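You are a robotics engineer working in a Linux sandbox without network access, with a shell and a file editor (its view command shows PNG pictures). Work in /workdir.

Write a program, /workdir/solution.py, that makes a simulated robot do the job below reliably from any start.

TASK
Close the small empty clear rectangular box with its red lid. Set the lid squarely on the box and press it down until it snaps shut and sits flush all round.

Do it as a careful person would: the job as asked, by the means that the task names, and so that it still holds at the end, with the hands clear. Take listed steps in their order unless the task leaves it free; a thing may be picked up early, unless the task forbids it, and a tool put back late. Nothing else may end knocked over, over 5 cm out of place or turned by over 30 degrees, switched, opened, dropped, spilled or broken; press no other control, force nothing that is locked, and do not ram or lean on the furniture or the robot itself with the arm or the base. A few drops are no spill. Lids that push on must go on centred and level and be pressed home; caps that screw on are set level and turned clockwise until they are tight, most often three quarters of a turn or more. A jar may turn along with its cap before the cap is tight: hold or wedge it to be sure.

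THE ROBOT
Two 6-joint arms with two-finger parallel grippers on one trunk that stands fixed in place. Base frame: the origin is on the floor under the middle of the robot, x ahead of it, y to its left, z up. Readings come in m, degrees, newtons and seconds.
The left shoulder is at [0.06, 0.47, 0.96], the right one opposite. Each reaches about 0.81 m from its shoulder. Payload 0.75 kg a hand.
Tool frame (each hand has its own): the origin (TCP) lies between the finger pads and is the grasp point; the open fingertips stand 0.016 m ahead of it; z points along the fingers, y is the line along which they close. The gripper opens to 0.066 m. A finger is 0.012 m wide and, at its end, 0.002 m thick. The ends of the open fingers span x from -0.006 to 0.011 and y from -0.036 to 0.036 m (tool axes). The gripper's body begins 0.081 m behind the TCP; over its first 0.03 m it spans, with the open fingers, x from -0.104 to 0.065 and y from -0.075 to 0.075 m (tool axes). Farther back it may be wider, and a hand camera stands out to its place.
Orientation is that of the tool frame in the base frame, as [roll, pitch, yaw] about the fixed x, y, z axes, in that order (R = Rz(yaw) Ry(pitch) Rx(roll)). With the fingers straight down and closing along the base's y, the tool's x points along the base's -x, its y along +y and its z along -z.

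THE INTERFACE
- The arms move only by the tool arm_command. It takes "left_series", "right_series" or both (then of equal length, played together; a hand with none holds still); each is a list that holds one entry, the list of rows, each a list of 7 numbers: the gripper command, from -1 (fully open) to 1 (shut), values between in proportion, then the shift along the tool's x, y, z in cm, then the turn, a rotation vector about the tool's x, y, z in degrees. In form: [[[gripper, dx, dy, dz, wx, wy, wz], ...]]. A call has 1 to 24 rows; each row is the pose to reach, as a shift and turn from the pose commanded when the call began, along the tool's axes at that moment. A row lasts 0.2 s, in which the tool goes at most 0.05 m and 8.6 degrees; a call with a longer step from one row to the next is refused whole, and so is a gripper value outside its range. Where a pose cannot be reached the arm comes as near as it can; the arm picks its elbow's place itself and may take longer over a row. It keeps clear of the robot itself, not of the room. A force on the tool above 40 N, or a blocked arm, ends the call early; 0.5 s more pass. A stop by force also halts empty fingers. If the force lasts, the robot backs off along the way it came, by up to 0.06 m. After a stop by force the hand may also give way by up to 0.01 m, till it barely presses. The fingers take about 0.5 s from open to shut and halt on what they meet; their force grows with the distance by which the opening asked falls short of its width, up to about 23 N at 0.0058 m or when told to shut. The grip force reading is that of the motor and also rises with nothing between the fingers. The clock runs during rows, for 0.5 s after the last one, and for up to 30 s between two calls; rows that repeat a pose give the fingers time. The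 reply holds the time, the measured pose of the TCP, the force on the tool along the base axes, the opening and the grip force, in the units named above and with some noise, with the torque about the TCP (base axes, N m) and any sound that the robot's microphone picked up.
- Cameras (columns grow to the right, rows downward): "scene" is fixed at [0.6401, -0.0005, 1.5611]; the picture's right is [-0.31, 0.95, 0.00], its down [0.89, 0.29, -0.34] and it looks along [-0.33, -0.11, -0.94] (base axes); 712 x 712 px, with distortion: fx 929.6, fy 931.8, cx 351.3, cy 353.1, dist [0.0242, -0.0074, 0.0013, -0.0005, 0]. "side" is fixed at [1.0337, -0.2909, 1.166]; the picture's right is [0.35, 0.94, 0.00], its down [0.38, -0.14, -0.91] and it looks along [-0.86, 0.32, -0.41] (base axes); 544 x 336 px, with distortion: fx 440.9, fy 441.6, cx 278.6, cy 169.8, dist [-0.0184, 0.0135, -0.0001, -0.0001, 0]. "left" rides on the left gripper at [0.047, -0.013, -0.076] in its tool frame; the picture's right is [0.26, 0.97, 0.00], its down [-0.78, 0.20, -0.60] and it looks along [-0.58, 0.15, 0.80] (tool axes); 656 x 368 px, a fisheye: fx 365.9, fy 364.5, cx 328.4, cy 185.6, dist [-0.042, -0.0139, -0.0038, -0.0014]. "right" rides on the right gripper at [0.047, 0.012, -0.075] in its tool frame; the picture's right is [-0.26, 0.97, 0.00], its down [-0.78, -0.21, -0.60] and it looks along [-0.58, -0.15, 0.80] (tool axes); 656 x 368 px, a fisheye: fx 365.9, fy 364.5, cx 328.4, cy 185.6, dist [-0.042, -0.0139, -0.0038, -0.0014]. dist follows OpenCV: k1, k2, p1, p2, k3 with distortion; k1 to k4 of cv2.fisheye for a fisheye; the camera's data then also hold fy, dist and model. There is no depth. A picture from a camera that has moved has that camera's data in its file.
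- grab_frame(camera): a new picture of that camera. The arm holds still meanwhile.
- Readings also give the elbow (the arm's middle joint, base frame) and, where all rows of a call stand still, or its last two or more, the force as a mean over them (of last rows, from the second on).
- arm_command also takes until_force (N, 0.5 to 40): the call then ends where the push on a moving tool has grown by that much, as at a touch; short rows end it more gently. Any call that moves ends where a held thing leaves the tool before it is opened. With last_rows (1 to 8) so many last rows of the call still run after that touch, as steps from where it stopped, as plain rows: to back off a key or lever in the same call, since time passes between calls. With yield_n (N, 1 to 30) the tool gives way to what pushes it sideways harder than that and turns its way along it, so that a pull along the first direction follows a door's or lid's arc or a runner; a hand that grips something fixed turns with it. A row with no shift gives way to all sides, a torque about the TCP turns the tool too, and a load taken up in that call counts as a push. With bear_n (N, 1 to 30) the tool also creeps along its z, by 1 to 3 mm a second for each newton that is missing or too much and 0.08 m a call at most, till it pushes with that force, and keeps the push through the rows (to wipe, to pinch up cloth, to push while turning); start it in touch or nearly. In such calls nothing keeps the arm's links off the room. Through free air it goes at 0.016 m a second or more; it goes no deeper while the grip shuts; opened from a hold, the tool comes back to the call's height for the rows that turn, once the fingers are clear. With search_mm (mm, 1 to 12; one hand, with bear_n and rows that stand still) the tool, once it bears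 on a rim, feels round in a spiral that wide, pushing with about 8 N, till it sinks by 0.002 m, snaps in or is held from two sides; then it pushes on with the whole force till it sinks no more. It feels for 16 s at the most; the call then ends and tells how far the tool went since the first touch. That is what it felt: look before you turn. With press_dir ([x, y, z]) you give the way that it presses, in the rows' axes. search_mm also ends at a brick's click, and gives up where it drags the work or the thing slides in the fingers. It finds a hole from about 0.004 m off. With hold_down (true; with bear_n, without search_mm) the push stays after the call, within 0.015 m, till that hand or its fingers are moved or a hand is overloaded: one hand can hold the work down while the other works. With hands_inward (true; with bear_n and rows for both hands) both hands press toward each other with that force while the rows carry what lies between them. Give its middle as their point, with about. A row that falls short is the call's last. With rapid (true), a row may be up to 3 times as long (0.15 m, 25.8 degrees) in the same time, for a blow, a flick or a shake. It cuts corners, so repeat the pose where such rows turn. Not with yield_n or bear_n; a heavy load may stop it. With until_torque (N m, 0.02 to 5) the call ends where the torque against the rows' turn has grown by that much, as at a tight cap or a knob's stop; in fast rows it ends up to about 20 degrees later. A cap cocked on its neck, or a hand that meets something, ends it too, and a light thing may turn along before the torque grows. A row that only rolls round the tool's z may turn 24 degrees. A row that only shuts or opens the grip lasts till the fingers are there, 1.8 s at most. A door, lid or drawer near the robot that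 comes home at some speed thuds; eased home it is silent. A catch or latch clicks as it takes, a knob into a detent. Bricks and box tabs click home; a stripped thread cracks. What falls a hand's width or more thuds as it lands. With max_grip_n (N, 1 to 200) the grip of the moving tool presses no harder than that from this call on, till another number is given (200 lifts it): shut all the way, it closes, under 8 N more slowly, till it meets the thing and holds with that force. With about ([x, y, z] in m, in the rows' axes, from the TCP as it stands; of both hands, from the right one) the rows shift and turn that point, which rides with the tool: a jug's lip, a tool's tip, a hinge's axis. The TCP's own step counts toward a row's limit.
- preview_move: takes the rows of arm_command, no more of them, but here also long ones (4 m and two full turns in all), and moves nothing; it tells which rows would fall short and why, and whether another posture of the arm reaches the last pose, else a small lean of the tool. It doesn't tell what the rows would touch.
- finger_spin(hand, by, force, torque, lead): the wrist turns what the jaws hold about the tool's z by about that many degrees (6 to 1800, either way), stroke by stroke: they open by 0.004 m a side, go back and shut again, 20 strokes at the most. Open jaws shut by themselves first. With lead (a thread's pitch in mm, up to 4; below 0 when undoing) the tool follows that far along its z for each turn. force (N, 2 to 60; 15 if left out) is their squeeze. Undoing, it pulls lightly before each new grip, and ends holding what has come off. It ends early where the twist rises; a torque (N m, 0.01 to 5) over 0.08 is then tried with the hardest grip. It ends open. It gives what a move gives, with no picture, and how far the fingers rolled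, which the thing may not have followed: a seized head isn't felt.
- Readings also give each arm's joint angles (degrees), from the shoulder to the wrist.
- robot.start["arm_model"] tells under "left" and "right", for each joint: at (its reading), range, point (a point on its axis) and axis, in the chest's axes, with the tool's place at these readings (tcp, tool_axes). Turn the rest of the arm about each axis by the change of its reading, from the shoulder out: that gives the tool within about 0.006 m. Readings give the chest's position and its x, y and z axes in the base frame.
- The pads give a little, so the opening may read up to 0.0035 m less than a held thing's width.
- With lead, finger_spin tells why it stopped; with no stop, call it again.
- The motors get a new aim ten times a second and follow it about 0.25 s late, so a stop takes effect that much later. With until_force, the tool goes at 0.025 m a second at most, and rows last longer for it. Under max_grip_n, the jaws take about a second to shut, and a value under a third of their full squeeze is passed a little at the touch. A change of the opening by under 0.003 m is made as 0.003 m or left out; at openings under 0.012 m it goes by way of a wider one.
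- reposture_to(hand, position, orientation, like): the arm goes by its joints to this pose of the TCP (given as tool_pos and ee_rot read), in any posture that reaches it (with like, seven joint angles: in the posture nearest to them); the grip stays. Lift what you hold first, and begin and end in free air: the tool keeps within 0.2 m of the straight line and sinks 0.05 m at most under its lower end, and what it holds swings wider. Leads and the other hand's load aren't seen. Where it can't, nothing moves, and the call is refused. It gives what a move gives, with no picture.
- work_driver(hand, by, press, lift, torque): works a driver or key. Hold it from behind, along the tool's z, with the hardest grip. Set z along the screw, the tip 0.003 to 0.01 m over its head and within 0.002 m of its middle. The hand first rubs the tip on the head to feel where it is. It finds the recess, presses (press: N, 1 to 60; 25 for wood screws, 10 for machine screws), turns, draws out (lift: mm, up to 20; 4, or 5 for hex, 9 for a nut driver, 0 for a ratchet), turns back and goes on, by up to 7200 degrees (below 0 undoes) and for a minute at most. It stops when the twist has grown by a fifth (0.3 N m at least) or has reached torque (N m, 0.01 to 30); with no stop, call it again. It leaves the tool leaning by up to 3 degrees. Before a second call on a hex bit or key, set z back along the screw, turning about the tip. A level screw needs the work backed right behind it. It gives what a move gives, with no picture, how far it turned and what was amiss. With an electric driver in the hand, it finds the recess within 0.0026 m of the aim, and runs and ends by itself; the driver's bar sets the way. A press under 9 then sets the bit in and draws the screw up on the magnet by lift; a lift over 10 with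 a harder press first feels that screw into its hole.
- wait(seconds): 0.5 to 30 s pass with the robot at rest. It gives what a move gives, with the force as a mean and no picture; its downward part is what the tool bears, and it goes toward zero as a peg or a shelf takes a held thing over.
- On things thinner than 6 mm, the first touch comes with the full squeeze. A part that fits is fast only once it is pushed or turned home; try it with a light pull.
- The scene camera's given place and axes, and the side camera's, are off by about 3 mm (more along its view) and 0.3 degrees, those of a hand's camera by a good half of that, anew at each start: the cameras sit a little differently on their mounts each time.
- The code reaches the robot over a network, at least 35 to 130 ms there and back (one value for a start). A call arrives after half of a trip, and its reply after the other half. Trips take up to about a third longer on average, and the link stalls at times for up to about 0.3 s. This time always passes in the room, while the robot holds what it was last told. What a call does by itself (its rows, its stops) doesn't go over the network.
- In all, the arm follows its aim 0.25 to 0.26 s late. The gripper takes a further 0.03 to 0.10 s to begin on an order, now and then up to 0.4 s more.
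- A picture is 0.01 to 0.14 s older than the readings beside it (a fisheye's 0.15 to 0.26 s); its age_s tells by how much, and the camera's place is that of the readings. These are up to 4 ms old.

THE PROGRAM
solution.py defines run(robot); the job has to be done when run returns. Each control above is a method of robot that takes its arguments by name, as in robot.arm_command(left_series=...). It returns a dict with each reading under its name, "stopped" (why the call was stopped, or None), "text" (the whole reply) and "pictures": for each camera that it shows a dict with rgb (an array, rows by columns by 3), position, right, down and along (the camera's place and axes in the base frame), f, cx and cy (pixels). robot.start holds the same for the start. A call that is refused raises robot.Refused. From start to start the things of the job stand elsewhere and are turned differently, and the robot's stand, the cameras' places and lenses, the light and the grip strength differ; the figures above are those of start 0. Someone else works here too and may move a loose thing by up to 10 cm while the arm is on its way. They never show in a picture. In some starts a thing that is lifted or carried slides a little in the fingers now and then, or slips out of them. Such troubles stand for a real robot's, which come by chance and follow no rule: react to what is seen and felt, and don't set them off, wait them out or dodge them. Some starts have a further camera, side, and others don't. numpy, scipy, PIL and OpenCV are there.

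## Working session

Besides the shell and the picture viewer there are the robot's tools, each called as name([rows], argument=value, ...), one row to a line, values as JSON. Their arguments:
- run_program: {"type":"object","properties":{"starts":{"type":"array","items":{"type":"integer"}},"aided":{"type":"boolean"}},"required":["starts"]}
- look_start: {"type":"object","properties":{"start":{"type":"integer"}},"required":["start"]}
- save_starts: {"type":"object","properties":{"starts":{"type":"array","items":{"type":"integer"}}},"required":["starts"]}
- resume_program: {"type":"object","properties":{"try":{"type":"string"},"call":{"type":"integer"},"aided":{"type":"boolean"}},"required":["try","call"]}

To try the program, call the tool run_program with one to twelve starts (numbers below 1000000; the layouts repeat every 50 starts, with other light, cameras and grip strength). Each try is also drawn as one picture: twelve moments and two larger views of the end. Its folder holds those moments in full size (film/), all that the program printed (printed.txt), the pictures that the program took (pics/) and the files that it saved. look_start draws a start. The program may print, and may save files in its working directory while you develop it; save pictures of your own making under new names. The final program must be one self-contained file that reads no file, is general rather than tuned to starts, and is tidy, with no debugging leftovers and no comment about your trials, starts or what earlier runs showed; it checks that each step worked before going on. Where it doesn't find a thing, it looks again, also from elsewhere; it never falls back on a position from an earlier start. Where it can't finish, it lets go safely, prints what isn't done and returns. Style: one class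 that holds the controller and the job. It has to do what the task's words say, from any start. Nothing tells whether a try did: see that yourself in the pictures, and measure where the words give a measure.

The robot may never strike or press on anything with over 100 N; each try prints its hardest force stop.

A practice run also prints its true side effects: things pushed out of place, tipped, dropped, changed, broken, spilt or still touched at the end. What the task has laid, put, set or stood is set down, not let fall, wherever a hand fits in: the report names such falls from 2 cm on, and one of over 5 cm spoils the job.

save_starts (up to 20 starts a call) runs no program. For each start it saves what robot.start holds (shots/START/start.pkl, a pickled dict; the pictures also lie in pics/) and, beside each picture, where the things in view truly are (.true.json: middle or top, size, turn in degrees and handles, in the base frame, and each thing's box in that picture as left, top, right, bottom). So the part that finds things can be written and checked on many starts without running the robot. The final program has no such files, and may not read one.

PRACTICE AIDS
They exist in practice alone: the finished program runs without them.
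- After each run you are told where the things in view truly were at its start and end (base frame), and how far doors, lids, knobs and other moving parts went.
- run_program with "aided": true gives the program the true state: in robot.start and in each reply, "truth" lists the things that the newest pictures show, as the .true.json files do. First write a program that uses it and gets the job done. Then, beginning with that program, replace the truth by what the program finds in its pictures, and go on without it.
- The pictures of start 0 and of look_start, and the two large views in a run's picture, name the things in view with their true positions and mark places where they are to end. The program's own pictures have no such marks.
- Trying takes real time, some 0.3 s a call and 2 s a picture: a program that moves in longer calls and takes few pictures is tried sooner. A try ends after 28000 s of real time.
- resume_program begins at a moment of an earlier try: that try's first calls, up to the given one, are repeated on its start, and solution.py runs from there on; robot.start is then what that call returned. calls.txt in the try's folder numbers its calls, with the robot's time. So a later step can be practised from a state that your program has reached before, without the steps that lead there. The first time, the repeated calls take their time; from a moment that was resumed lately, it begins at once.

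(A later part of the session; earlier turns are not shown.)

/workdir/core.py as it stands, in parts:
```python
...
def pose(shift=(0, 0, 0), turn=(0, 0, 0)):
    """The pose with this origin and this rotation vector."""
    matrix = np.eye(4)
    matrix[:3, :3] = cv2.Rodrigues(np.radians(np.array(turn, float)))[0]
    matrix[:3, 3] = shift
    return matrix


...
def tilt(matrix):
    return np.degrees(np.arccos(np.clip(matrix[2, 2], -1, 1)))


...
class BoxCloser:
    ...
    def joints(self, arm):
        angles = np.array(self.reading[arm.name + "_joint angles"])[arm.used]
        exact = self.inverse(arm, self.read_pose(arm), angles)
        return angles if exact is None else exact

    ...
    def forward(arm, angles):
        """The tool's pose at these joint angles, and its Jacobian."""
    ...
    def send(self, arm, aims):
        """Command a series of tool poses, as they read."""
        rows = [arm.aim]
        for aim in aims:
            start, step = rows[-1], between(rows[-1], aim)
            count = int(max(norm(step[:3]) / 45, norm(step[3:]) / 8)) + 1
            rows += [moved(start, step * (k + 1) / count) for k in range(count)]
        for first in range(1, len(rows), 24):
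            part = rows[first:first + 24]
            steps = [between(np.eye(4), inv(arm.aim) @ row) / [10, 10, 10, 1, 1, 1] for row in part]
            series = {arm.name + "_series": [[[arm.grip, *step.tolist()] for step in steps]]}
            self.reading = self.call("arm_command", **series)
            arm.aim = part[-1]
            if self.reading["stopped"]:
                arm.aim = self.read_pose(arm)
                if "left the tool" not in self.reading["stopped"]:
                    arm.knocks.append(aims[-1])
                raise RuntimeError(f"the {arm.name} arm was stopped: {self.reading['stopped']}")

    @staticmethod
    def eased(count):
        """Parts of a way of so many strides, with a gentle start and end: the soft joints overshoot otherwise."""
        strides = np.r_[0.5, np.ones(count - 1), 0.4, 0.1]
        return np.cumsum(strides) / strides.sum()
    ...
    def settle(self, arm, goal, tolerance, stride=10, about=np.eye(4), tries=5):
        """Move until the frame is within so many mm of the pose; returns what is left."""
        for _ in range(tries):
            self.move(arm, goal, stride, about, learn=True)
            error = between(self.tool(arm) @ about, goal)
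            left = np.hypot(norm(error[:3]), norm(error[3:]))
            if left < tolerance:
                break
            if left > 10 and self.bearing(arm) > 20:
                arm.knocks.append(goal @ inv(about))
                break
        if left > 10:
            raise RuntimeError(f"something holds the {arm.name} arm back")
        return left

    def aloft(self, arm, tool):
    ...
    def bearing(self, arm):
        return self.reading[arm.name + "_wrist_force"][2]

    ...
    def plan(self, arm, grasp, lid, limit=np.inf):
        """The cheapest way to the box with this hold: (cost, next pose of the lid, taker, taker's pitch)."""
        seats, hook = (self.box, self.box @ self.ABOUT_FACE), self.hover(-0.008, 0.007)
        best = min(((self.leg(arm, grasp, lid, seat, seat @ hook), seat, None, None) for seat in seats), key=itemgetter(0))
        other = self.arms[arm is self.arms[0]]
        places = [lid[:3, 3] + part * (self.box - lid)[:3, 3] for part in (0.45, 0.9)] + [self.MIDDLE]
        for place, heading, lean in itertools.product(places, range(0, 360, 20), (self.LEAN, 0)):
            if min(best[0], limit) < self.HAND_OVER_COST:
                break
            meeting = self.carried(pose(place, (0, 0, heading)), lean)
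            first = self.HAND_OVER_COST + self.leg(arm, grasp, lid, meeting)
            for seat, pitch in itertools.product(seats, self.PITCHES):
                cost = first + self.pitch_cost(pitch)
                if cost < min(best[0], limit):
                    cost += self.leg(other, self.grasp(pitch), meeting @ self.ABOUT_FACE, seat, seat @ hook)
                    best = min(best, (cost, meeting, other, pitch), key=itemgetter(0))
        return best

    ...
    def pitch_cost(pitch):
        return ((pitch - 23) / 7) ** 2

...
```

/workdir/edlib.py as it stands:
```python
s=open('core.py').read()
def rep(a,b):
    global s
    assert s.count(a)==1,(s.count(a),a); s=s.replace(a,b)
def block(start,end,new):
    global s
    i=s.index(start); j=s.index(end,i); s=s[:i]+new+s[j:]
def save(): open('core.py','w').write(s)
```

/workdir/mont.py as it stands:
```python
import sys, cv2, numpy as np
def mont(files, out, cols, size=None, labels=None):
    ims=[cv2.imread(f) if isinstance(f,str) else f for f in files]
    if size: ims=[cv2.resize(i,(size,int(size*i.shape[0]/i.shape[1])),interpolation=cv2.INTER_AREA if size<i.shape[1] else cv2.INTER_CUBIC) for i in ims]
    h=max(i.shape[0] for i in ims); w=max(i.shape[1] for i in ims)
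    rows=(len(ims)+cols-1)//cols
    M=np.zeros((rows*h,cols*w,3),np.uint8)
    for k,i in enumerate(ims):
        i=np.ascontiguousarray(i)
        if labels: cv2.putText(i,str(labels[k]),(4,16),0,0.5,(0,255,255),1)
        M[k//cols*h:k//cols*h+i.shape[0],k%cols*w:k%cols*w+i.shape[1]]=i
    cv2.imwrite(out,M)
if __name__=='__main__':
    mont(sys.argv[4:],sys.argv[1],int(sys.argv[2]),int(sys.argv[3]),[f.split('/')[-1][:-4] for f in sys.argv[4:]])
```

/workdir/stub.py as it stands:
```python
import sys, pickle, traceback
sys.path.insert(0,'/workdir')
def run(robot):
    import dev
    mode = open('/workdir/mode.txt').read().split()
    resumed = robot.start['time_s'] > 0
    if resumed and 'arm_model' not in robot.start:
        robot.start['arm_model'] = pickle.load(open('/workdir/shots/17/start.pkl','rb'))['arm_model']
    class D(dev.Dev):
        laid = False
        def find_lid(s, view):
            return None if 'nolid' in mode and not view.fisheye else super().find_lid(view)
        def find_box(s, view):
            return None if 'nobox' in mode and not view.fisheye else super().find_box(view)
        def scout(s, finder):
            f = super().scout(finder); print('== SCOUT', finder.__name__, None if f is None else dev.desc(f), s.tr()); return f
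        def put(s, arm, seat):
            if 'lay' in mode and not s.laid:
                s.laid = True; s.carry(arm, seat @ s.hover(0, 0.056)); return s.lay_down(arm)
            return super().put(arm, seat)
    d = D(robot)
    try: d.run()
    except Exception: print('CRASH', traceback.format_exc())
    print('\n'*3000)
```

```bash
cd /workdir && cp stub.py solution.py; grep -v '^$' runs/035_start514/printed.txt | sed -e 's/lag \[[^]]*\].*//' | cut -c1-260
```

```text
    1 l err [-0.2  0.4  1.7 -0.6 -0.8  0.1] q [  4. -17. 115.   1.  81.   3.] F [13.4, -1.2, 2.0] gap 0.066 
    2 r err [-1.7  0.3  2.3  1.  -0.8 -0.2] q [  3. -17. 115.   1.  81.   3.] F [12.4, 2.6, 5.2] gap 0.066 
park read-aim [ 0.4  1.2 -2.6  0.9  0.8 -0. ] t 6.3
    3 r err [-0.4 -0.6 -1.6 -0.1  0.3  0.2] q [61. 16. 93. -9. 67. 64.] F [-6.3, -13.8, -1.0] gap 0.066 
    4 r err [-0.1 -0.1 -0.3  0.   0.1  0.1] q [ 61.  31. 103. -13.  42.  70.] F [1.2, 1.0, 5.2] gap 0.066 
there read-aim [ 3.1  2.7  7.   0.6 -0.3 -0.1] t 12.7
    5 r err [ 1.7  1.4  2.4  0.6 -0.3  0.2] q [ 65.  29. 107. -14.  40.  75.] F [6.5, 12.0, -7.1] gap 0.066 
in 0 read-aim [ 1.7 -2.  -7.5 -0.9  0.3 -0. ] t 14.3
    6 r err [ 0.1 -0.1 -0.5 -0.1 -0.3  0.1] q [ 66.  29. 107. -15.  41.  76.] F [0.7, 2.0, 3.7] gap 0.066 
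in 1 read-aim [ 3.4  4.4  6.5  0.9 -0.8 -0.1] t 15.7
    7 r err [ 1.4  0.3  2.2  0.  -0.4  0.2] q [ 66.  29. 107. -15.  41.  77.] F [5.3, 8.6, -9.0] gap 0.066 
in 2 read-aim [ 1.8 -1.7 -7.6 -1.1  0.1  0. ] t 17.1
    8 r err [ 0.4 -0.8 -0.9  0.1 -0.4  0. ] q [ 66.  29. 108. -15.  40.  78.] F [-0.6, -3.8, 2.8] gap 0.066 
in 3 read-aim [ 3.3  2.4  6.   0.7 -0.8 -0.2] t 18.5
    9 r err [ 0.8  0.6  2.1  0.2 -0.4  0.1] q [ 67.  28. 108. -15.  40.  78.] F [0.6, -1.7, -8.7] gap 0.066 
in 4 read-aim [ -0.5  -5.4 -10.   -1.5   0.3  -0. ] t 19.9
    10 r err [ 0.4 -1.7 -0.6 -0.2 -0.2 -0.1] q [ 67.  29. 108. -15.  40.  78.] F [2.3, 2.5, 4.7] gap 0.066 
in 5 read-aim [ 3.6  2.9  6.3  0.8 -0.6 -0.3] t 21.4
    11 r err [ 0.8 -0.2  2.8  0.1 -0.2  0. ] q [ 68.  28. 109. -14.  40.  78.] F [4.5, 9.5, -6.9] gap 0.066 
in 6 read-aim [ 1.2 -2.2 -6.8 -1.   0.2 -0.2] t 22.8
    12 r err [-0.3  0.4 -0.1  0.1 -0.2  0.2] q [ 68.  28. 109. -15.  40.  79.] F [-0.1, 3.1, 5.7] gap 0.066 
in 7 read-aim [ 2.5  3.7  6.7  0.7 -0.6 -0. ] t 24.2
    13 r err [ 1.9  0.9  2.3  0.2 -0.4  0.2] q [ 68.  28. 109. -15.  40.  79.] F [5.7, 11.1, -7.7] gap 0.066 
in 8 read-aim [ 2.3 -1.1 -7.3 -0.9  0.   0.1] t 25.6
    14 r err [ 1.8  0.1 -0.2  0.  -0.3  0.2] q [ 69.  28. 109. -15.  40.  80.] F [2.0, 2.3, 5.0] gap 0.066 
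in 9 read-aim [ 4.6  3.4  6.6  0.6 -0.6 -0. ] t 27.0
    15 r err [ 2.1  1.   2.6  0.1 -0.5  0.2] q [ 69.  28. 109. -15.  40.  80.] F [5.4, 11.7, -8.0] gap 0.066 
in 10 read-aim [ 2.6 -1.  -6.9 -1.  -0.1  0. ] t 28.4
    16 r err [ 1.1  0.2 -0.5  0.3 -0.3 -0.1] q [ 70.  28. 110. -15.  39.  81.] F [1.2, 1.7, 4.7] gap 0.066 
in 11 read-aim [ 3.8  3.6  6.2  0.9 -0.6 -0.4] t 29.8
time_s: 29.8
left_tool_pos: [0.3275, 0.4518, 1.022]
left_ee_rot: [-179.3, 0.8, -179.8]
left_wrist_force: [6.0, -1.9, -0.4]
left_ft_torque: [0.05, -0.05, 0.0]
left_finger_gap: 0.066
left_finger_force: 0.1
left_joint angles: [3.4, -17.2, 0.0, 115.3, 0.6, 81.1, 3.5]
left_elbow: [0.0279, 0.4719, 1.2639]
right_tool_pos: [0.2331, -0.0998, 0.7795]
right_ee_rot: [179.7, 10.3, 179.8]
right_wrist_force: [1.2, 1.7, 4.7]
right_ft_torque: [-0.29, -0.03, -0.01]
right_finger_gap: 0.066
right_finger_force: 0.1
right_joint angles: [69.6, 27.7, 0.0, 110.0, -15.1, 39.5, 81.1]
right_elbow: [0.1268, -0.2899, 1.1981]
right joints allow a turn about the tool's z of: [20.0, -10.0]
chest position: [0.0, -0.0, 0.96]
chest axes: [[1.0, 0.0, 0.0], [0.0, 1.0, 0.0], [0.0, 0.0, 1.0]]
    17 r err [-0.2 -0.9 -0.2  0.2 -0.2 -0.1] q [ 61.  31. 103. -13.  41.  71.] F [-7.1, -12.7, 3.1] gap 0.066 
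back read-aim [-0.5  0.7  4.7  0.6 -0.5  0.1] t 31.8
time_s: 32.6
left_tool_pos: [0.327, 0.4518, 1.0221]
left_ee_rot: [-179.3, 0.8, -179.8]
left_wrist_force: [5.0, -1.6, 0.5]
left_ft_torque: [0.02, -0.06, 0.02]
left_finger_gap: 0.066
left_finger_force: 0.0
left_joint angles: [3.4, -17.2, 0.0, 115.3, 0.6, 81.1, 3.5]
left_elbow: [0.0279, 0.4719, 1.2639]
right_tool_pos: [0.2993, -0.1019, 0.7776]
right_ee_rot: [-179.9, 10.1, 180.0]
right_wrist_force: [0.0, 1.1, 4.2]
right_ft_torque: [-0.03, 0.01, -0.02]
right_finger_gap: 0.066
right_finger_force: 0.0
right_joint angles: [61.0, 31.5, 0.0, 103.0, -13.4, 41.4, 70.7]
right_elbow: [0.1609, -0.2892, 1.1848]
chest position: [0.0, -0.0, 0.96]
chest axes: [[1.0, 0.0, 0.0], [0.0, 1.0, 0.0], [0.0, 0.0, 1.0]]
resync read-aim [-0.5 -1.  -2.2 -0.3  0.1  0. ] t 32.6
    19 r err [-1.9 -4.1 -7.7 -0.9  0.4  0. ] q [ 61.  26. 102. -12.  49.  68.] F [-2.0, -2.0, -9.0] gap 0.066 
    20 r err [-1.8 -2.8 -8.1 -0.5  0.6  0.3] q [ 61.  32. 103. -13.  41.  70.] F [-3.4, -3.4, 5.4] gap 0.066 
there again read-aim [-2.6 -2.5 -3.2 -0.4  0.5  0.4] t 36.2
    21 r err [-1.6 -2.4 -7.4 -0.7  0.4 -0.1] q [61. 16. 94. -9. 67. 64.] F [-1.1, -0.2, -7.7] gap 0.066 
    22 r err [-0.8 -0.6 -1.3 -0.1 -0.1 -0.4] q [  4. -16. 115.  -0.  81.   4.] F [12.7, 2.5, 1.3] gap 0.066 
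park read-aim [ 2.7  0.3 -6.2 -0.2  1.1 -0.3] t 42.2
time_s: 43.1
left_tool_pos: [0.3267, 0.4518, 1.0224]
left_ee_rot: [-179.3, 0.9, -179.8]
left_wrist_force: [3.9, -1.1, -1.2]
left_ft_torque: [0.04, 0.01, 0.04]
left_finger_gap: 0.066
left_finger_force: 0.0
left_joint angles: [3.4, -17.3, 0.0, 115.4, 0.6, 81.1, 3.5]
left_elbow: [0.0279, 0.4719, 1.2639]
right_tool_pos: [0.3288, -0.4517, 1.018]
right_ee_rot: [-179.9, 0.0, 179.6]
right_wrist_force: [-0.7, -0.3, 3.5]
right_ft_torque: [-0.01, -0.07, -0.04]
right_finger_gap: 0.066
right_finger_force: 0.1
right_joint angles: [4.0, -16.2, 0.0, 115.2, -0.1, 81.1, 4.4]
right_elbow: [0.0328, -0.4719, 1.2651]
chest position: [0.0, -0.0, 0.96]
chest axes: [[1.0, 0.0, 0.0], [0.0, 1.0, 0.0], [0.0, 0.0, 1.0]]
resync read-aim [-0.4  0.1 -0.7  0.   0.1 -0. ] t 43.1
    24 r err [ -2.5  -1.8 -10.4  -1.    1.    0. ] q [61. 17. 93. -9. 67. 64.] F [-6.6, -12.5, -1.2] gap 0.066 
    25 r err [-3.2 -4.2 -9.6 -1.1  0.7  0.1] q [ 61.  33. 103. -13.  42.  70.] F [2.6, 2.8, 5.6] gap 0.066 
there read-aim [ 0.  -1.4 -2.3 -0.5  0.3 -0.1] t 49.1
```

```bash
cd /workdir && for r in 016_start7 020_start3 028_start212; do echo "-- $r"; grep -B3 -A3 "out of reach" runs/$r/printed.txt | sed -e 's/lag \[[^]]*\].*//' | cut -c1-200; done; python3 mont.py 2>&1 | head -3; ls runs/034_start464/pics | sed -n 30,60p | tr '\n' ' '
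```

```text
-- 016_start7
  plan right [ 0.3549 -0.1036  0.7272] rpy [ 0.   0.  -0.1] 30 0.9 s
== take call 4 t 6.1 right [ 0.3549 -0.1036  0.7272] rpy [ 0.   0.  -0.1] 30 0 0.004
    5 r err [ 0.5 -1.3 -1.4 -0.  -0.2  0.1] q [ 81.   9. 109. -34.  62.  97.] F [-0.7, -9.9, 2.8] gap 0.066 
   !! 6 right hand out of reach, approached as far as the arm can: row 7 (row 7: the arm would meet the robot's body; short by 0.004 m and 0.0 degrees)
    6 r err [ 0.5  0.8  7.5  0.1 -0.3  0.6] q [ 81.  23. 116. -45.  45. 114.] F [-2.1, 2.9, 8.0] gap 0.066 
  [7] lid right share 0.34 [ 0.3627 -0.1078  0.7335] rpy [-2.3 -0.6  0.3] d [ 7.8 -4.2  6.3 -2.3 -0.6  0.4]  box [0.346, 0.11, 0.75] -106.0 t0 lid [0.35, -0.1, 0.738] 180.0 t0
Trouble: the lid is not where it was
-- 020_start3
  held: tip front [-82.    0.3  -5.3] rot [ -0.5 -18.   -0. ] gap 0.0489
  BOXFIT right near share 0.85 d [ 0.2 -0.4 -0.5  0.3 -0.1 -0.1] rel [19.2  0.2 53.7 -0.6 -9.4  0.4] true [17.5 -0.5 54.5] yaw 1.0 tilt 9
    182 r err [ 0.  -0.5  0.3 -0.1 -0.  -0.1] q [ 75.  38.  88. -31.  43.  82.] F [4.9, 18.6, -7.1] gap 0.0489 
   !! 183 right hand out of reach, approached as far as the arm can: row 5 (row 5: the arm would meet the robot's body; short by 0.003 m and 0.0 degrees)
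    183 r err [ 0.  -0.3  4.1 -0.2  0.   0.1] q [ 75.  40.  88. -31.  42.  83.] F [1.2, 2.8, 5.0] gap 0.0489 
   !! 184 right hand out of reach, approached as far as the arm can: row 2 (row 2: the arm would meet the robot's body; short by 0.003 m and 0.0 degrees)
    184 r err [-0.1 -0.5  3.7 -0.2  0.   0.1] q [ 75.  40.  88. -31.  42.  83.] F [0.7, 2.1, 5.4] gap 0.0489 
   !! 185 right hand out of reach, approached as far as the arm can: row 2 (row 2: the arm would meet the robot's body; short by 0.004 m and 0.0 degrees)
    185 r err [-0.1 -0.6  3.4 -0.3  0.   0.2] q [ 75.  40.  88. -31.  42.  83.] F [1.0, 2.1, 4.1] gap 0.0489 
    186 r err [ 0.   0.1  1.4  0.   0.1 -0.1] q [ 74.  41.  86. -31.  41.  82.] F [-5.4, -15.4, 4.4] gap 0.0489 
    187 r err [ 0.9  2.6  5.5  0.5 -0.6 -0.1] q [ 71.  43.  79. -14.  48.  66.] F [-8.1, -17.0, 5.7] gap 0.0489 
-- 028_start212
    158 l err [ 6.9  2.4  8.6 -0.7 -0.8  0.7] q [  28.   43.   95.   63.   42. -118.] F [-9.8, 15.4, 29.5] gap 0.049 
    159 l err [ 8.  -1.1  9.6 -1.1 -1.1  0.1] q [ 33.  42.  91.  42.  39. -96.] F [-7.9, 12.4, 28.2] gap 0.049 
== let_go call 160 t 260.9 left
   !! 161 left hand out of reach, approached as far as the arm can: row 1 (row 1: the arm can't take that pose from this posture; short by 0.0 m and 4.0 degrees)
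    162 l err [-3.6  5.5 -2.1 -2.5 -3.5  0.7] q [  30.   37.   99.   49.   35. -107.] F [12.5, -9.0, -10.5] gap 0.066 
== survey call 162 t 264.8
    163 l err [-8.  13.8 -1.1 -2.4 -3.9  0.9] q [ 29.  17. 102.  40.  44. -94.] F [-1.0, 0.0, -10.3] gap 0.066 
Traceback (most recent call last):
  File "/workdir/mont.py", line 14, in <module>
    mont(sys.argv[4:],sys.argv[1],int(sys.argv[2]),int(sys.argv[3]),[f.split('/')[-1][:-4] for f in sys.argv[4:]])
051_scene.png 056_left.json 056_left.png 058_left.json 058_left.png 063_left.json 063_left.png 069_left.json 069_left.png 073_left.json 073_left.png 081_left.json 081_left.png 086_left.json 086_left.png 092_left.json 092_left.png 098_right.json 098_right.png 101_right.json 101_right.png 103_right.json 103_right.png 104_scene.json 104_scene.png 108_left.json 108_left.png 111_left.json 111_left.png 116_left.json 116_left.png 
```

```bash
cd /workdir && P=runs/034_start464/pics; ls $P | grep -c png; python3 mont.py /tmp/m.png 2 640 $P/048_right.png $P/050_right.png $P/063_left.png $P/069_left.png 2>&1 | tail -1; ls runs/034_start464/film | head -20
```

```text
80
00_0s.png
01_19s.png
02_55s.png
03_77s.png
04_114s.png
05_140s.png
06_197s.png
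07_234s.png
08_321s.png
09_371s.png
10_455s.png
11_462s.png
```

View /tmp/m.png

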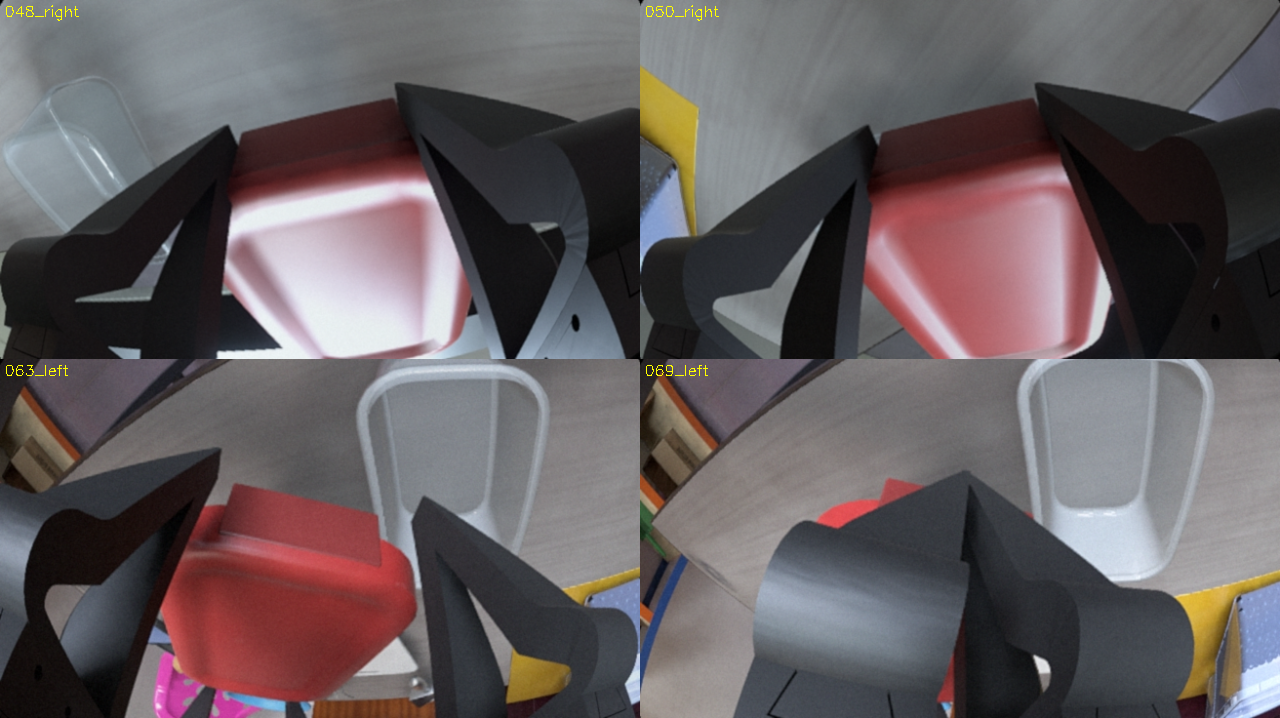

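```bash
cd /workdir && cat t23.py && python3 t23.py > /tmp/before.txt 2>&1; cat > e_d.py <<'EOF'
from edlib import *
rep('''                raise RuntimeError(f"the {arm.name} arm was stopped: {self.reading['stopped']}")
''','''                raise RuntimeError(f"the {arm.name} arm was stopped: {self.reading['stopped']}")
            if "out of reach" in self.reading["text"]:
                arm.aim = self.forward(arm, self.joints(arm) + self.LAG[arm.way, np.arange(6)])[0]
                arm.knocks.append(aims[-1])
                raise RuntimeError(f"the {arm.name} arm fell short of its aim")
''')
rep('''            if left < tolerance:
                break
            if left > 10 and self.bearing(arm) > 20:
                arm.knocks.append(goal @ inv(about))
                break
        if left > 10:
            raise RuntimeError(f"something holds the {arm.name} arm back")
        return left
''','''            if left < tolerance or (left > 10 and self.bearing(arm) > 20):
                break
        if left > 10:
            arm.knocks.append(goal @ inv(about))
            raise RuntimeError(f"something holds the {arm.name} arm back")
''')
rep('''"""Move until the frame is within so many mm of the pose; returns what is left."""''','''"""Move until the frame is within so many mm of the pose."""''')
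rep('''                cost = first + self.pitch_cost(pitch)
''','''                crowding = max(0, tilt(grasp) - pitch - 150)  # The two hands meet unless they lean apart.
                cost = first + self.pitch_cost(pitch) + crowding ** 2
''')
save()
EOF
python3 e_d.py && grep -n "= self.settle\|return self.settle" core.py; python3 t23.py > /tmp/after.txt 2>&1; diff /tmp/before.txt /tmp/after.txt | cut -c1-200 | head -70
```

```text
from dev import *; from t5 import things
class R:
    Refused=Exception
    def __init__(s,d): s.start=d
for s in range(30):
    d=pickle.load(open(f'shots/{s}/start.pkl','rb')); b=BoxCloser(R(d)); th=things(s)
    L=pose([*th['lid']['centre'][:2],0.73],[0,0,th['lid']['yaw']]); B=pose([*th['sample box']['centre'][:2],0.772],[0,0,th['sample box']['yaw']])
    b.table=0.72; b.lid,b.box=L,B
    t0=time.time(); C,arm,l,pitch=b.plan_pick(); t0=time.time()-t0
    if arm is None: print(s,'none',round(t0,1)); continue
    c,g,tk,p2=b.plan(arm,b.grasp(pitch),l)
    hd=lambda T:round(np.degrees(np.arctan2(T[1,0],T[0,0])))
    print(s,'lid',L[:2,3],hd(l),'box',B[:2,3],hd(B),'C',round(C,1),f'{t0:.1f}s',arm.name,pitch,round(c,1),'->',hd(g),tk and (tk.name,p2,np.round(g[:2,3],2)),'side' in d['pictures'])
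3,4c3,4
< 2 lid [ 0.46  -0.177] 45 box [0.453 0.059] -142 C 2.2 0.3s right 14 0.3 -> 38 None True
< 3 lid [ 0.53  -0.177] 45 box [0.397 0.04 ] -22 C 4.1 2.3s right 18 3.5 -> 100 ('left', 22, array([ 0.47, -0.08])) True
---
> 2 lid [ 0.46  -0.177] 45 box [0.453 0.059] -142 C 2.2 0.4s right 14 0.3 -> 38 None True
> 3 lid [ 0.53  -0.177] 45 box [0.397 0.04 ] -22 C 4.1 2.7s right 18 3.5 -> 100 ('left', 22, array([ 0.47, -0.08])) True
6c6
< 5 lid [ 0.495 -0.141] 45 box [ 0.396 -0.027] -31 C 3.4 1.1s right 18 2.5 -> -31 None True
---
> 5 lid [ 0.495 -0.141] 45 box [ 0.396 -0.027] -31 C 3.4 1.2s right 18 2.5 -> -31 None True
8,9c8,9
< 7 lid [ 0.35 -0.1 ] 180 box [0.346 0.11 ] -106 C 10.2 0.6s right 10 4.9 -> 74 None True
< 8 lid [ 0.53  -0.177] 45 box [0.395 0.025] -36 C 4.7 3.6s right 18 4.2 -> 100 ('left', 18, array([0.41, 0.  ])) True
---
> 7 lid [ 0.35 -0.1 ] 180 box [0.346 0.11 ] -106 C 10.2 0.7s right 10 4.9 -> 74 None True
> 8 lid [ 0.53  -0.177] 45 box [0.395 0.025] -36 C 4.7 4.1s right 18 4.2 -> 100 ('left', 18, array([0.41, 0.  ])) True
15,16c15,16
< 14 none 2.6
< 15 lid [ 0.53  -0.177] 45 box [0.419 0.07 ] 152 C 4.6 3.0s right 18 4.1 -> 100 ('left', 18, array([0.45, 0.  ])) True
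---
> 14 none 2.5
> 15 lid [ 0.53  -0.177] 45 box [0.419 0.07 ] 152 C 4.6 3.2s right 18 4.1 -> 100 ('left', 18, array([0.45, 0.  ])) True
18,19c18,19
< 17 lid [ 0.53  -0.177] 45 box [0.37  0.093] 126 C 8.3 6.9s right 18 7.8 -> 80 ('left', 10, array([0.45, 0.  ])) True
< 18 lid [ 0.495 -0.141] 45 box [0.397 0.093] 150 C 5.7 5.3s right 18 4.9 -> 120 ('left', 22, array([ 0.45, -0.04])) True
---
> 17 lid [ 0.53  -0.177] 45 box [0.37  0.093] 126 C 9.2 5.8s right 18 8.7 -> 80 ('left', 14, array([ 0.46, -0.06])) True
> 18 lid [ 0.495 -0.141] 45 box [0.397 0.093] 150 C 5.7 4.6s right 18 4.9 -> 120 ('left', 22, array([ 0.45, -0.04])) True
21c21
< 20 lid [ 0.53  -0.177] 45 box [0.39  0.107] 179 C 4.5 3.2s right 18 4.0 -> 100 ('left', 22, array([ 0.47, -0.05])) True
---
> 20 lid [ 0.53  -0.177] 45 box [0.39  0.107] 179 C 4.5 3.5s right 18 4.0 -> 100 ('left', 22, array([ 0.47, -0.05])) True
23c23
< 22 lid [ 0.53  -0.106] 45 box [0.415 0.105] 164 C 4.5 3.3s right 18 4.0 -> 100 ('left', 18, array([ 0.48, -0.01])) True
---
> 22 lid [ 0.53  -0.106] 45 box [0.415 0.105] 164 C 4.5 2.9s right 18 4.0 -> 100 ('left', 18, array([ 0.48, -0.01])) True
25c25
< 24 lid [ 0.566 -0.141] 45 box [0.416 0.078] 58 C 0.5 0.4s right 18 0.0 -> 58 None True
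---
> 24 lid [ 0.566 -0.141] 45 box [0.416 0.078] 58 C 0.5 0.3s right 18 0.0 -> 58 None True
29c29
< 28 lid [ 0.53  -0.106] 45 box [0.418 0.185] -42 C 9.5 5.8s right 18 9.0 -> 100 ('left', 10, array([0.45, 0.  ])) True
---
> 28 lid [ 0.53  -0.106] 45 box [0.418 0.185] -42 C 9.7 5.2s right 22 9.4 -> 100 ('left', 10, array([0.48, 0.02])) True
```

run_program(starts=[464,514,564,614,407,457,417,428,412,462,410,425], aided=true)

```text
start 464: the program ran to its end; ended at 163 s after 96 calls; force stops 1, the hardest at 51 N; side effects: sample box was pushed out of place; picture: runs/036_start464/film.png
truly, at the start (base frame, m): sample box middle [0.336, 0.082, 0.75], turned -13.0 degrees; lid middle [0.35, -0.1, 0.738], turned 180.0 degrees; kitchen scale tare button middle [0.559, -0.17, 0.739], slid to -0.0 (shut 0.0, open 0.002); sanding block middle [0.6, -0.265, 0.735], turned -178.0 degrees; kitchen scale middle [0.645, -0.115, 0.729], turned -90.0 degrees; rubber stamp middle [0.575, -0.345, 0.759], turned 180.0 degrees
truly, at the end (base frame, m): sample box middle [0.409, 0.011, 0.75], turned -11.0 degrees; rubber stamp middle [0.575, -0.345, 0.759], turned 180.0 degrees; ink pad middle [0.605, -0.445, 0.728], turned -90.0 degrees; sanding block middle [0.6, -0.265, 0.735], turned -178.0 degrees
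truly, parts that move: kitchen scale tare button slides from 0 (shut) to 2 (open) mm: -0 at the start, -0 to -0 on the way, -0 at the end

start 514: the program ran to its end; ended at 117 s after 47 calls; force stops 0; side effects: none; picture: runs/036_start514/film.png
truly, at the start (base frame, m): sample box middle [0.336, 0.082, 0.75], turned -12.0 degrees; lid middle [0.35, -0.1, 0.738], turned -180.0 degrees; kitchen scale tare button middle [0.559, -0.17, 0.739], slid to -0.0 (shut 0.0, open 0.002); sanding block middle [0.6, -0.265, 0.735], turned -178.0 degrees; kitchen scale middle [0.645, -0.115, 0.729], turned -90.0 degrees; rubber stamp middle [0.575, -0.345, 0.759], turned -180.0 degrees; storage box middle [0.743, 0.345, 0.788], turned -174.0 degrees
truly, at the end (base frame, m): sample box middle [0.406, 0.067, 0.75], turned -14.0 degrees; rubber stamp middle [0.575, -0.345, 0.759], turned -180.0 degrees; ink pad middle [0.605, -0.445, 0.728], turned -90.0 degrees; sanding block middle [0.6, -0.265, 0.735], turned -178.0 degrees; lid middle [0.35, -0.1, 0.738], turned -180.0 degrees
truly, parts that move: kitchen scale tare button slides from 0 (shut) to 2 (open) mm: -0 at the start, -0 to -0 on the way, -0 at the end

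start 564: the program ran to its end; ended at 207 s after 112 calls; force stops 0; side effects: none; picture: runs/036_start564/film.png
truly, at the start (base frame, m): sample box middle [0.336, 0.082, 0.75], turned -13.0 degrees; lid middle [0.35, -0.1, 0.738], turned 180.0 degrees; kitchen scale tare button middle [0.559, -0.17, 0.739], slid to -0.0 (shut 0.0, open 0.002); sanding block middle [0.6, -0.265, 0.735], turned -178.0 degrees; rubber stamp middle [0.575, -0.345, 0.759], turned 180.0 degrees; kitchen scale middle [0.645, -0.115, 0.729], turned -90.0 degrees; ink pad middle [0.605, -0.445, 0.728], turned -90.0 degrees
truly, at the end (base frame, m): sample box middle [0.36, 0.074, 0.75], turned -15.0 degrees; rubber stamp middle [0.575, -0.345, 0.759], turned 180.0 degrees; ink pad middle [0.605, -0.445, 0.728], turned -90.0 degrees; sanding block middle [0.6, -0.265, 0.735], turned -178.0 degrees; lid middle [0.36, 0.074, 0.779], turned 164.0 degrees
truly, parts that move: kitchen scale tare button slides from 0 (shut) to 2 (open) mm: -0 at the start, -0 to -0 on the way, -0 at the end

start 614: the program ran to its end; ended at 196 s after 104 calls; force stops 0; side effects: none; picture: runs/036_start614/film.png
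truly, at the start (base frame, m): sample box middle [0.336, 0.082, 0.75], turned -13.0 degrees; lid middle [0.35, -0.1, 0.738], turned 180.0 degrees; kitchen scale tare button middle [0.559, -0.17, 0.739], slid to -0.0 (shut 0.0, open 0.002)
truly, at the end (base frame, m): sample box middle [0.398, 0.01, 0.75], turned -11.0 degrees; rubber stamp middle [0.575, -0.345, 0.759], turned 180.0 degrees; ink pad middle [0.605, -0.445, 0.728], turned -90.0 degrees; sanding block middle [0.6, -0.265, 0.735], turned -178.0 degrees
truly, parts that move: kitchen scale tare button slides from 0 (shut) to 2 (open) mm: -0 at the start, -0 to -0 on the way, -0 at the end

start 407: the program ran to its end; ended at 144 s after 85 calls; force stops 0; side effects: none; picture: runs/036_start407/film.png
truly, at the start (base frame, m): sample box middle [0.346, 0.11, 0.75], turned -106.0 degrees; lid middle [0.35, -0.1, 0.738], turned 180.0 degrees; kitchen scale tare button middle [0.559, -0.17, 0.739], slid to -0.0 (shut 0.0, open 0.002); sanding block middle [0.6, -0.265, 0.735], turned -178.0 degrees; rubber stamp middle [0.575, -0.345, 0.759], turned 180.0 degrees; kitchen scale middle [0.645, -0.115, 0.729], turned -90.0 degrees
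truly, at the end (base frame, m): sample box middle [0.348, 0.116, 0.75], turned -105.0 degrees; rubber stamp middle [0.575, -0.345, 0.759], turned 180.0 degrees; ink pad middle [0.605, -0.445, 0.728], turned -90.0 degrees; lid middle [0.348, 0.116, 0.779], turned 75.0 degrees; sanding block middle [0.6, -0.265, 0.735], turned -178.0 degrees
truly, parts that move: kitchen scale tare button slides from 0 (shut) to 2 (open) mm: -0 at the start, -0 to -0 on the way, -0 at the end

start 457: the program ran to its end; ended at 108 s after 62 calls; force stops 0; side effects: none; picture: runs/036_start457/film.png
truly, at the start (base frame, m): sample box middle [0.346, 0.11, 0.75], turned -106.0 degrees; lid middle [0.35, -0.1, 0.738], turned 180.0 degrees; kitchen scale tare button middle [0.559, -0.17, 0.739], slid to -0.0 (shut 0.0, open 0.002); storage box middle [0.743, 0.345, 0.788], turned -174.0 degrees; kitchen scale middle [0.645, -0.115, 0.729], turned -90.0 degrees; sanding block middle [0.6, -0.265, 0.735], turned -178.0 degrees; rubber stamp middle [0.575, -0.345, 0.759], turned 180.0 degrees
truly, at the end (base frame, m): sample box middle [0.353, 0.114, 0.75], turned -106.0 degrees; rubber stamp middle [0.575, -0.345, 0.759], turned 180.0 degrees; ink pad middle [0.605, -0.445, 0.728], turned -90.0 degrees; lid middle [0.353, 0.114, 0.779], turned 74.0 degrees; sanding block middle [0.6, -0.265, 0.735], turned -178.0 degrees
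truly, parts that move: kitchen scale tare button slides from 0 (shut) to 2 (open) mm: -0 at the start, -0 to -0 on the way, -0 at the end

start 417: the program ran to its end; ended at 140 s after 82 calls; force stops 0; side effects: none; picture: runs/036_start417/film.png
truly, at the start (base frame, m): sample box middle [0.37, 0.093, 0.75], turned 126.0 degrees; lid middle [0.53, -0.177, 0.738], turned -135.0 degrees; storage box middle [0.494, 0.416, 0.788], turned -129.0 degrees
truly, at the end (base frame, m): sample box middle [0.376, 0.083, 0.75], turned 126.0 degrees; storage box middle [0.494, 0.416, 0.788], turned -129.0 degrees; plastic dish middle [0.399, 0.724, 0.739], turned -135.0 degrees; lid middle [0.376, 0.083, 0.779], turned -54.0 degrees
truly, parts that move: kitchen scale tare button slides from 0 (shut) to 2 (open) mm: -0 at the start, -0 to -0 on the way, -0 at the end

start 428: the program ran to its end; ended at 144 s after 87 calls; force stops 0; side effects: none; picture: runs/036_start428/film.png
truly, at the start (base frame, m): sample box middle [0.418, 0.185, 0.75], turned -42.0 degrees; lid middle [0.53, -0.106, 0.738], turned -135.0 degrees; storage box middle [0.494, 0.486, 0.788], turned -129.0 degrees
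truly, at the end (base frame, m): sample box middle [0.427, 0.175, 0.75], turned -41.0 degrees; storage box middle [0.494, 0.486, 0.788], turned -129.0 degrees; lid middle [0.427, 0.175, 0.779], turned -41.0 degrees
truly, parts that move: kitchen scale tare button slides from 0 (shut) to 2 (open) mm: -0 at the start, -0 to -0 on the way, -0 at the end

start 412: the program ran to its end; ended at 99 s after 58 calls; force stops 0; side effects: none; picture: runs/036_start412/film.png
truly, at the start (base frame, m): sample box middle [0.371, 0.052, 0.75], turned -78.0 degrees; lid middle [0.53, -0.106, 0.738], turned -135.0 degrees
truly, at the end (base frame, m): sample box middle [0.37, 0.056, 0.75], turned -76.0 degrees; storage box middle [0.494, 0.486, 0.788], turned -129.0 degrees
truly, parts that move: kitchen scale tare button slides from 0 (shut) to 2 (open) mm: -0 at the start, -0 to -0 on the way, -0 at the end

start 462: the program ran to its end; ended at 172 s after 104 calls; force stops 0; side effects: none; picture: runs/036_start462/film.png
truly, at the start (base frame, m): sample box middle [0.371, 0.052, 0.75], turned -77.0 degrees; lid middle [0.53, -0.106, 0.738], turned -135.0 degrees; storage box middle [0.493, 0.487, 0.788], turned -129.0 degrees
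truly, at the end (base frame, m): sample box middle [0.368, 0.059, 0.75], turned -77.0 degrees; storage box middle [0.493, 0.487, 0.788], turned -129.0 degrees
truly, parts that move: kitchen scale tare button slides from 0 (shut) to 2 (open) mm: -0 at the start, -0 to -0 on the way, -0 at the end

start 410: the program ran to its end; ended at 97 s after 60 calls; force stops 0; side effects: none; picture: runs/036_start410/film.png
truly, at the start (base frame, m): sample box middle [0.346, 0.156, 0.75], turned -89.0 degrees; lid middle [0.495, -0.141, 0.738], turned -135.0 degrees; storage box middle [0.458, 0.451, 0.788], turned -129.0 degrees; kitchen scale tare button middle [0.692, -0.043, 0.739], slid to -0.0 (shut 0.0, open 0.002)
truly, at the end (base frame, m): sample box middle [0.345, 0.167, 0.75], turned -88.0 degrees; storage box middle [0.458, 0.451, 0.788], turned -129.0 degrees; lid middle [0.345, 0.167, 0.779], turned -88.0 degrees; burred cord lock plunger middle [0.342, 0.703, 0.73], slid to -0.0 (shut 0.0, open 0.003); burred cord lock middle [0.337, 0.708, 0.73], turned -50.0 degrees; cord lock middle [0.414, 0.732, 0.73], turned -53.0 degrees; plastic dish middle [0.364, 0.759, 0.739], turned -135.0 degrees; cord lock without plunger middle [0.363, 0.776, 0.73], turned -95.0 degrees; black cord lock plunger middle [0.32, 0.779, 0.73], slid to -0.0 (shut 0.0, open 0.003); cord lock middle [0.325, 0.785, 0.73], turned -125.0 degrees; cord lock middle [0.348, 0.79, 0.73], turned 15.0 degrees
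truly, parts that move: kitchen scale tare button slides from 0 (shut) to 2 (open) mm: -0 at the start, -0 to -0 on the way, -0 at the end; burred cord lock plunger slides from 0 (shut) to 3 (open) mm: -0 at the start, -0 to -0 on the way, -0 at the end; black cord lock plunger slides from 0 (shut) to 3 (open) mm: -0 at the start, -0 to -0 on the way, -0 at the end

start 425: the program ran to its end; ended at 120 s after 69 calls; force stops 0; side effects: none; picture: runs/036_start425/film.png
truly, at the start (base frame, m): sample box middle [0.354, 0.097, 0.75], turned 35.0 degrees; lid middle [0.35, -0.1, 0.738], turned 180.0 degrees; kitchen scale tare button middle [0.559, -0.17, 0.739], slid to -0.0 (shut 0.0, open 0.002); sanding block middle [0.6, -0.265, 0.735], turned -178.0 degrees; kitchen scale middle [0.645, -0.115, 0.729], turned -90.0 degrees; rubber stamp middle [0.575, -0.345, 0.759], turned 180.0 degrees; ink pad middle [0.605, -0.445, 0.728], turned -90.0 degrees; marker pen middle [0.73, -0.285, 0.729], turned -100.0 degrees
truly, at the end (base frame, m): sample box middle [0.363, 0.102, 0.75], turned 37.0 degrees; rubber stamp middle [0.575, -0.345, 0.759], turned 180.0 degrees; ink pad middle [0.605, -0.445, 0.728], turned -90.0 degrees; lid middle [0.363, 0.102, 0.779], turned 37.0 degrees; sanding block middle [0.6, -0.265, 0.735], turned -178.0 degrees
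truly, parts that move: kitchen scale tare button slides from 0 (shut) to 2 (open) mm: -0 at the start, -0 to -0 on the way, -0 at the end
```

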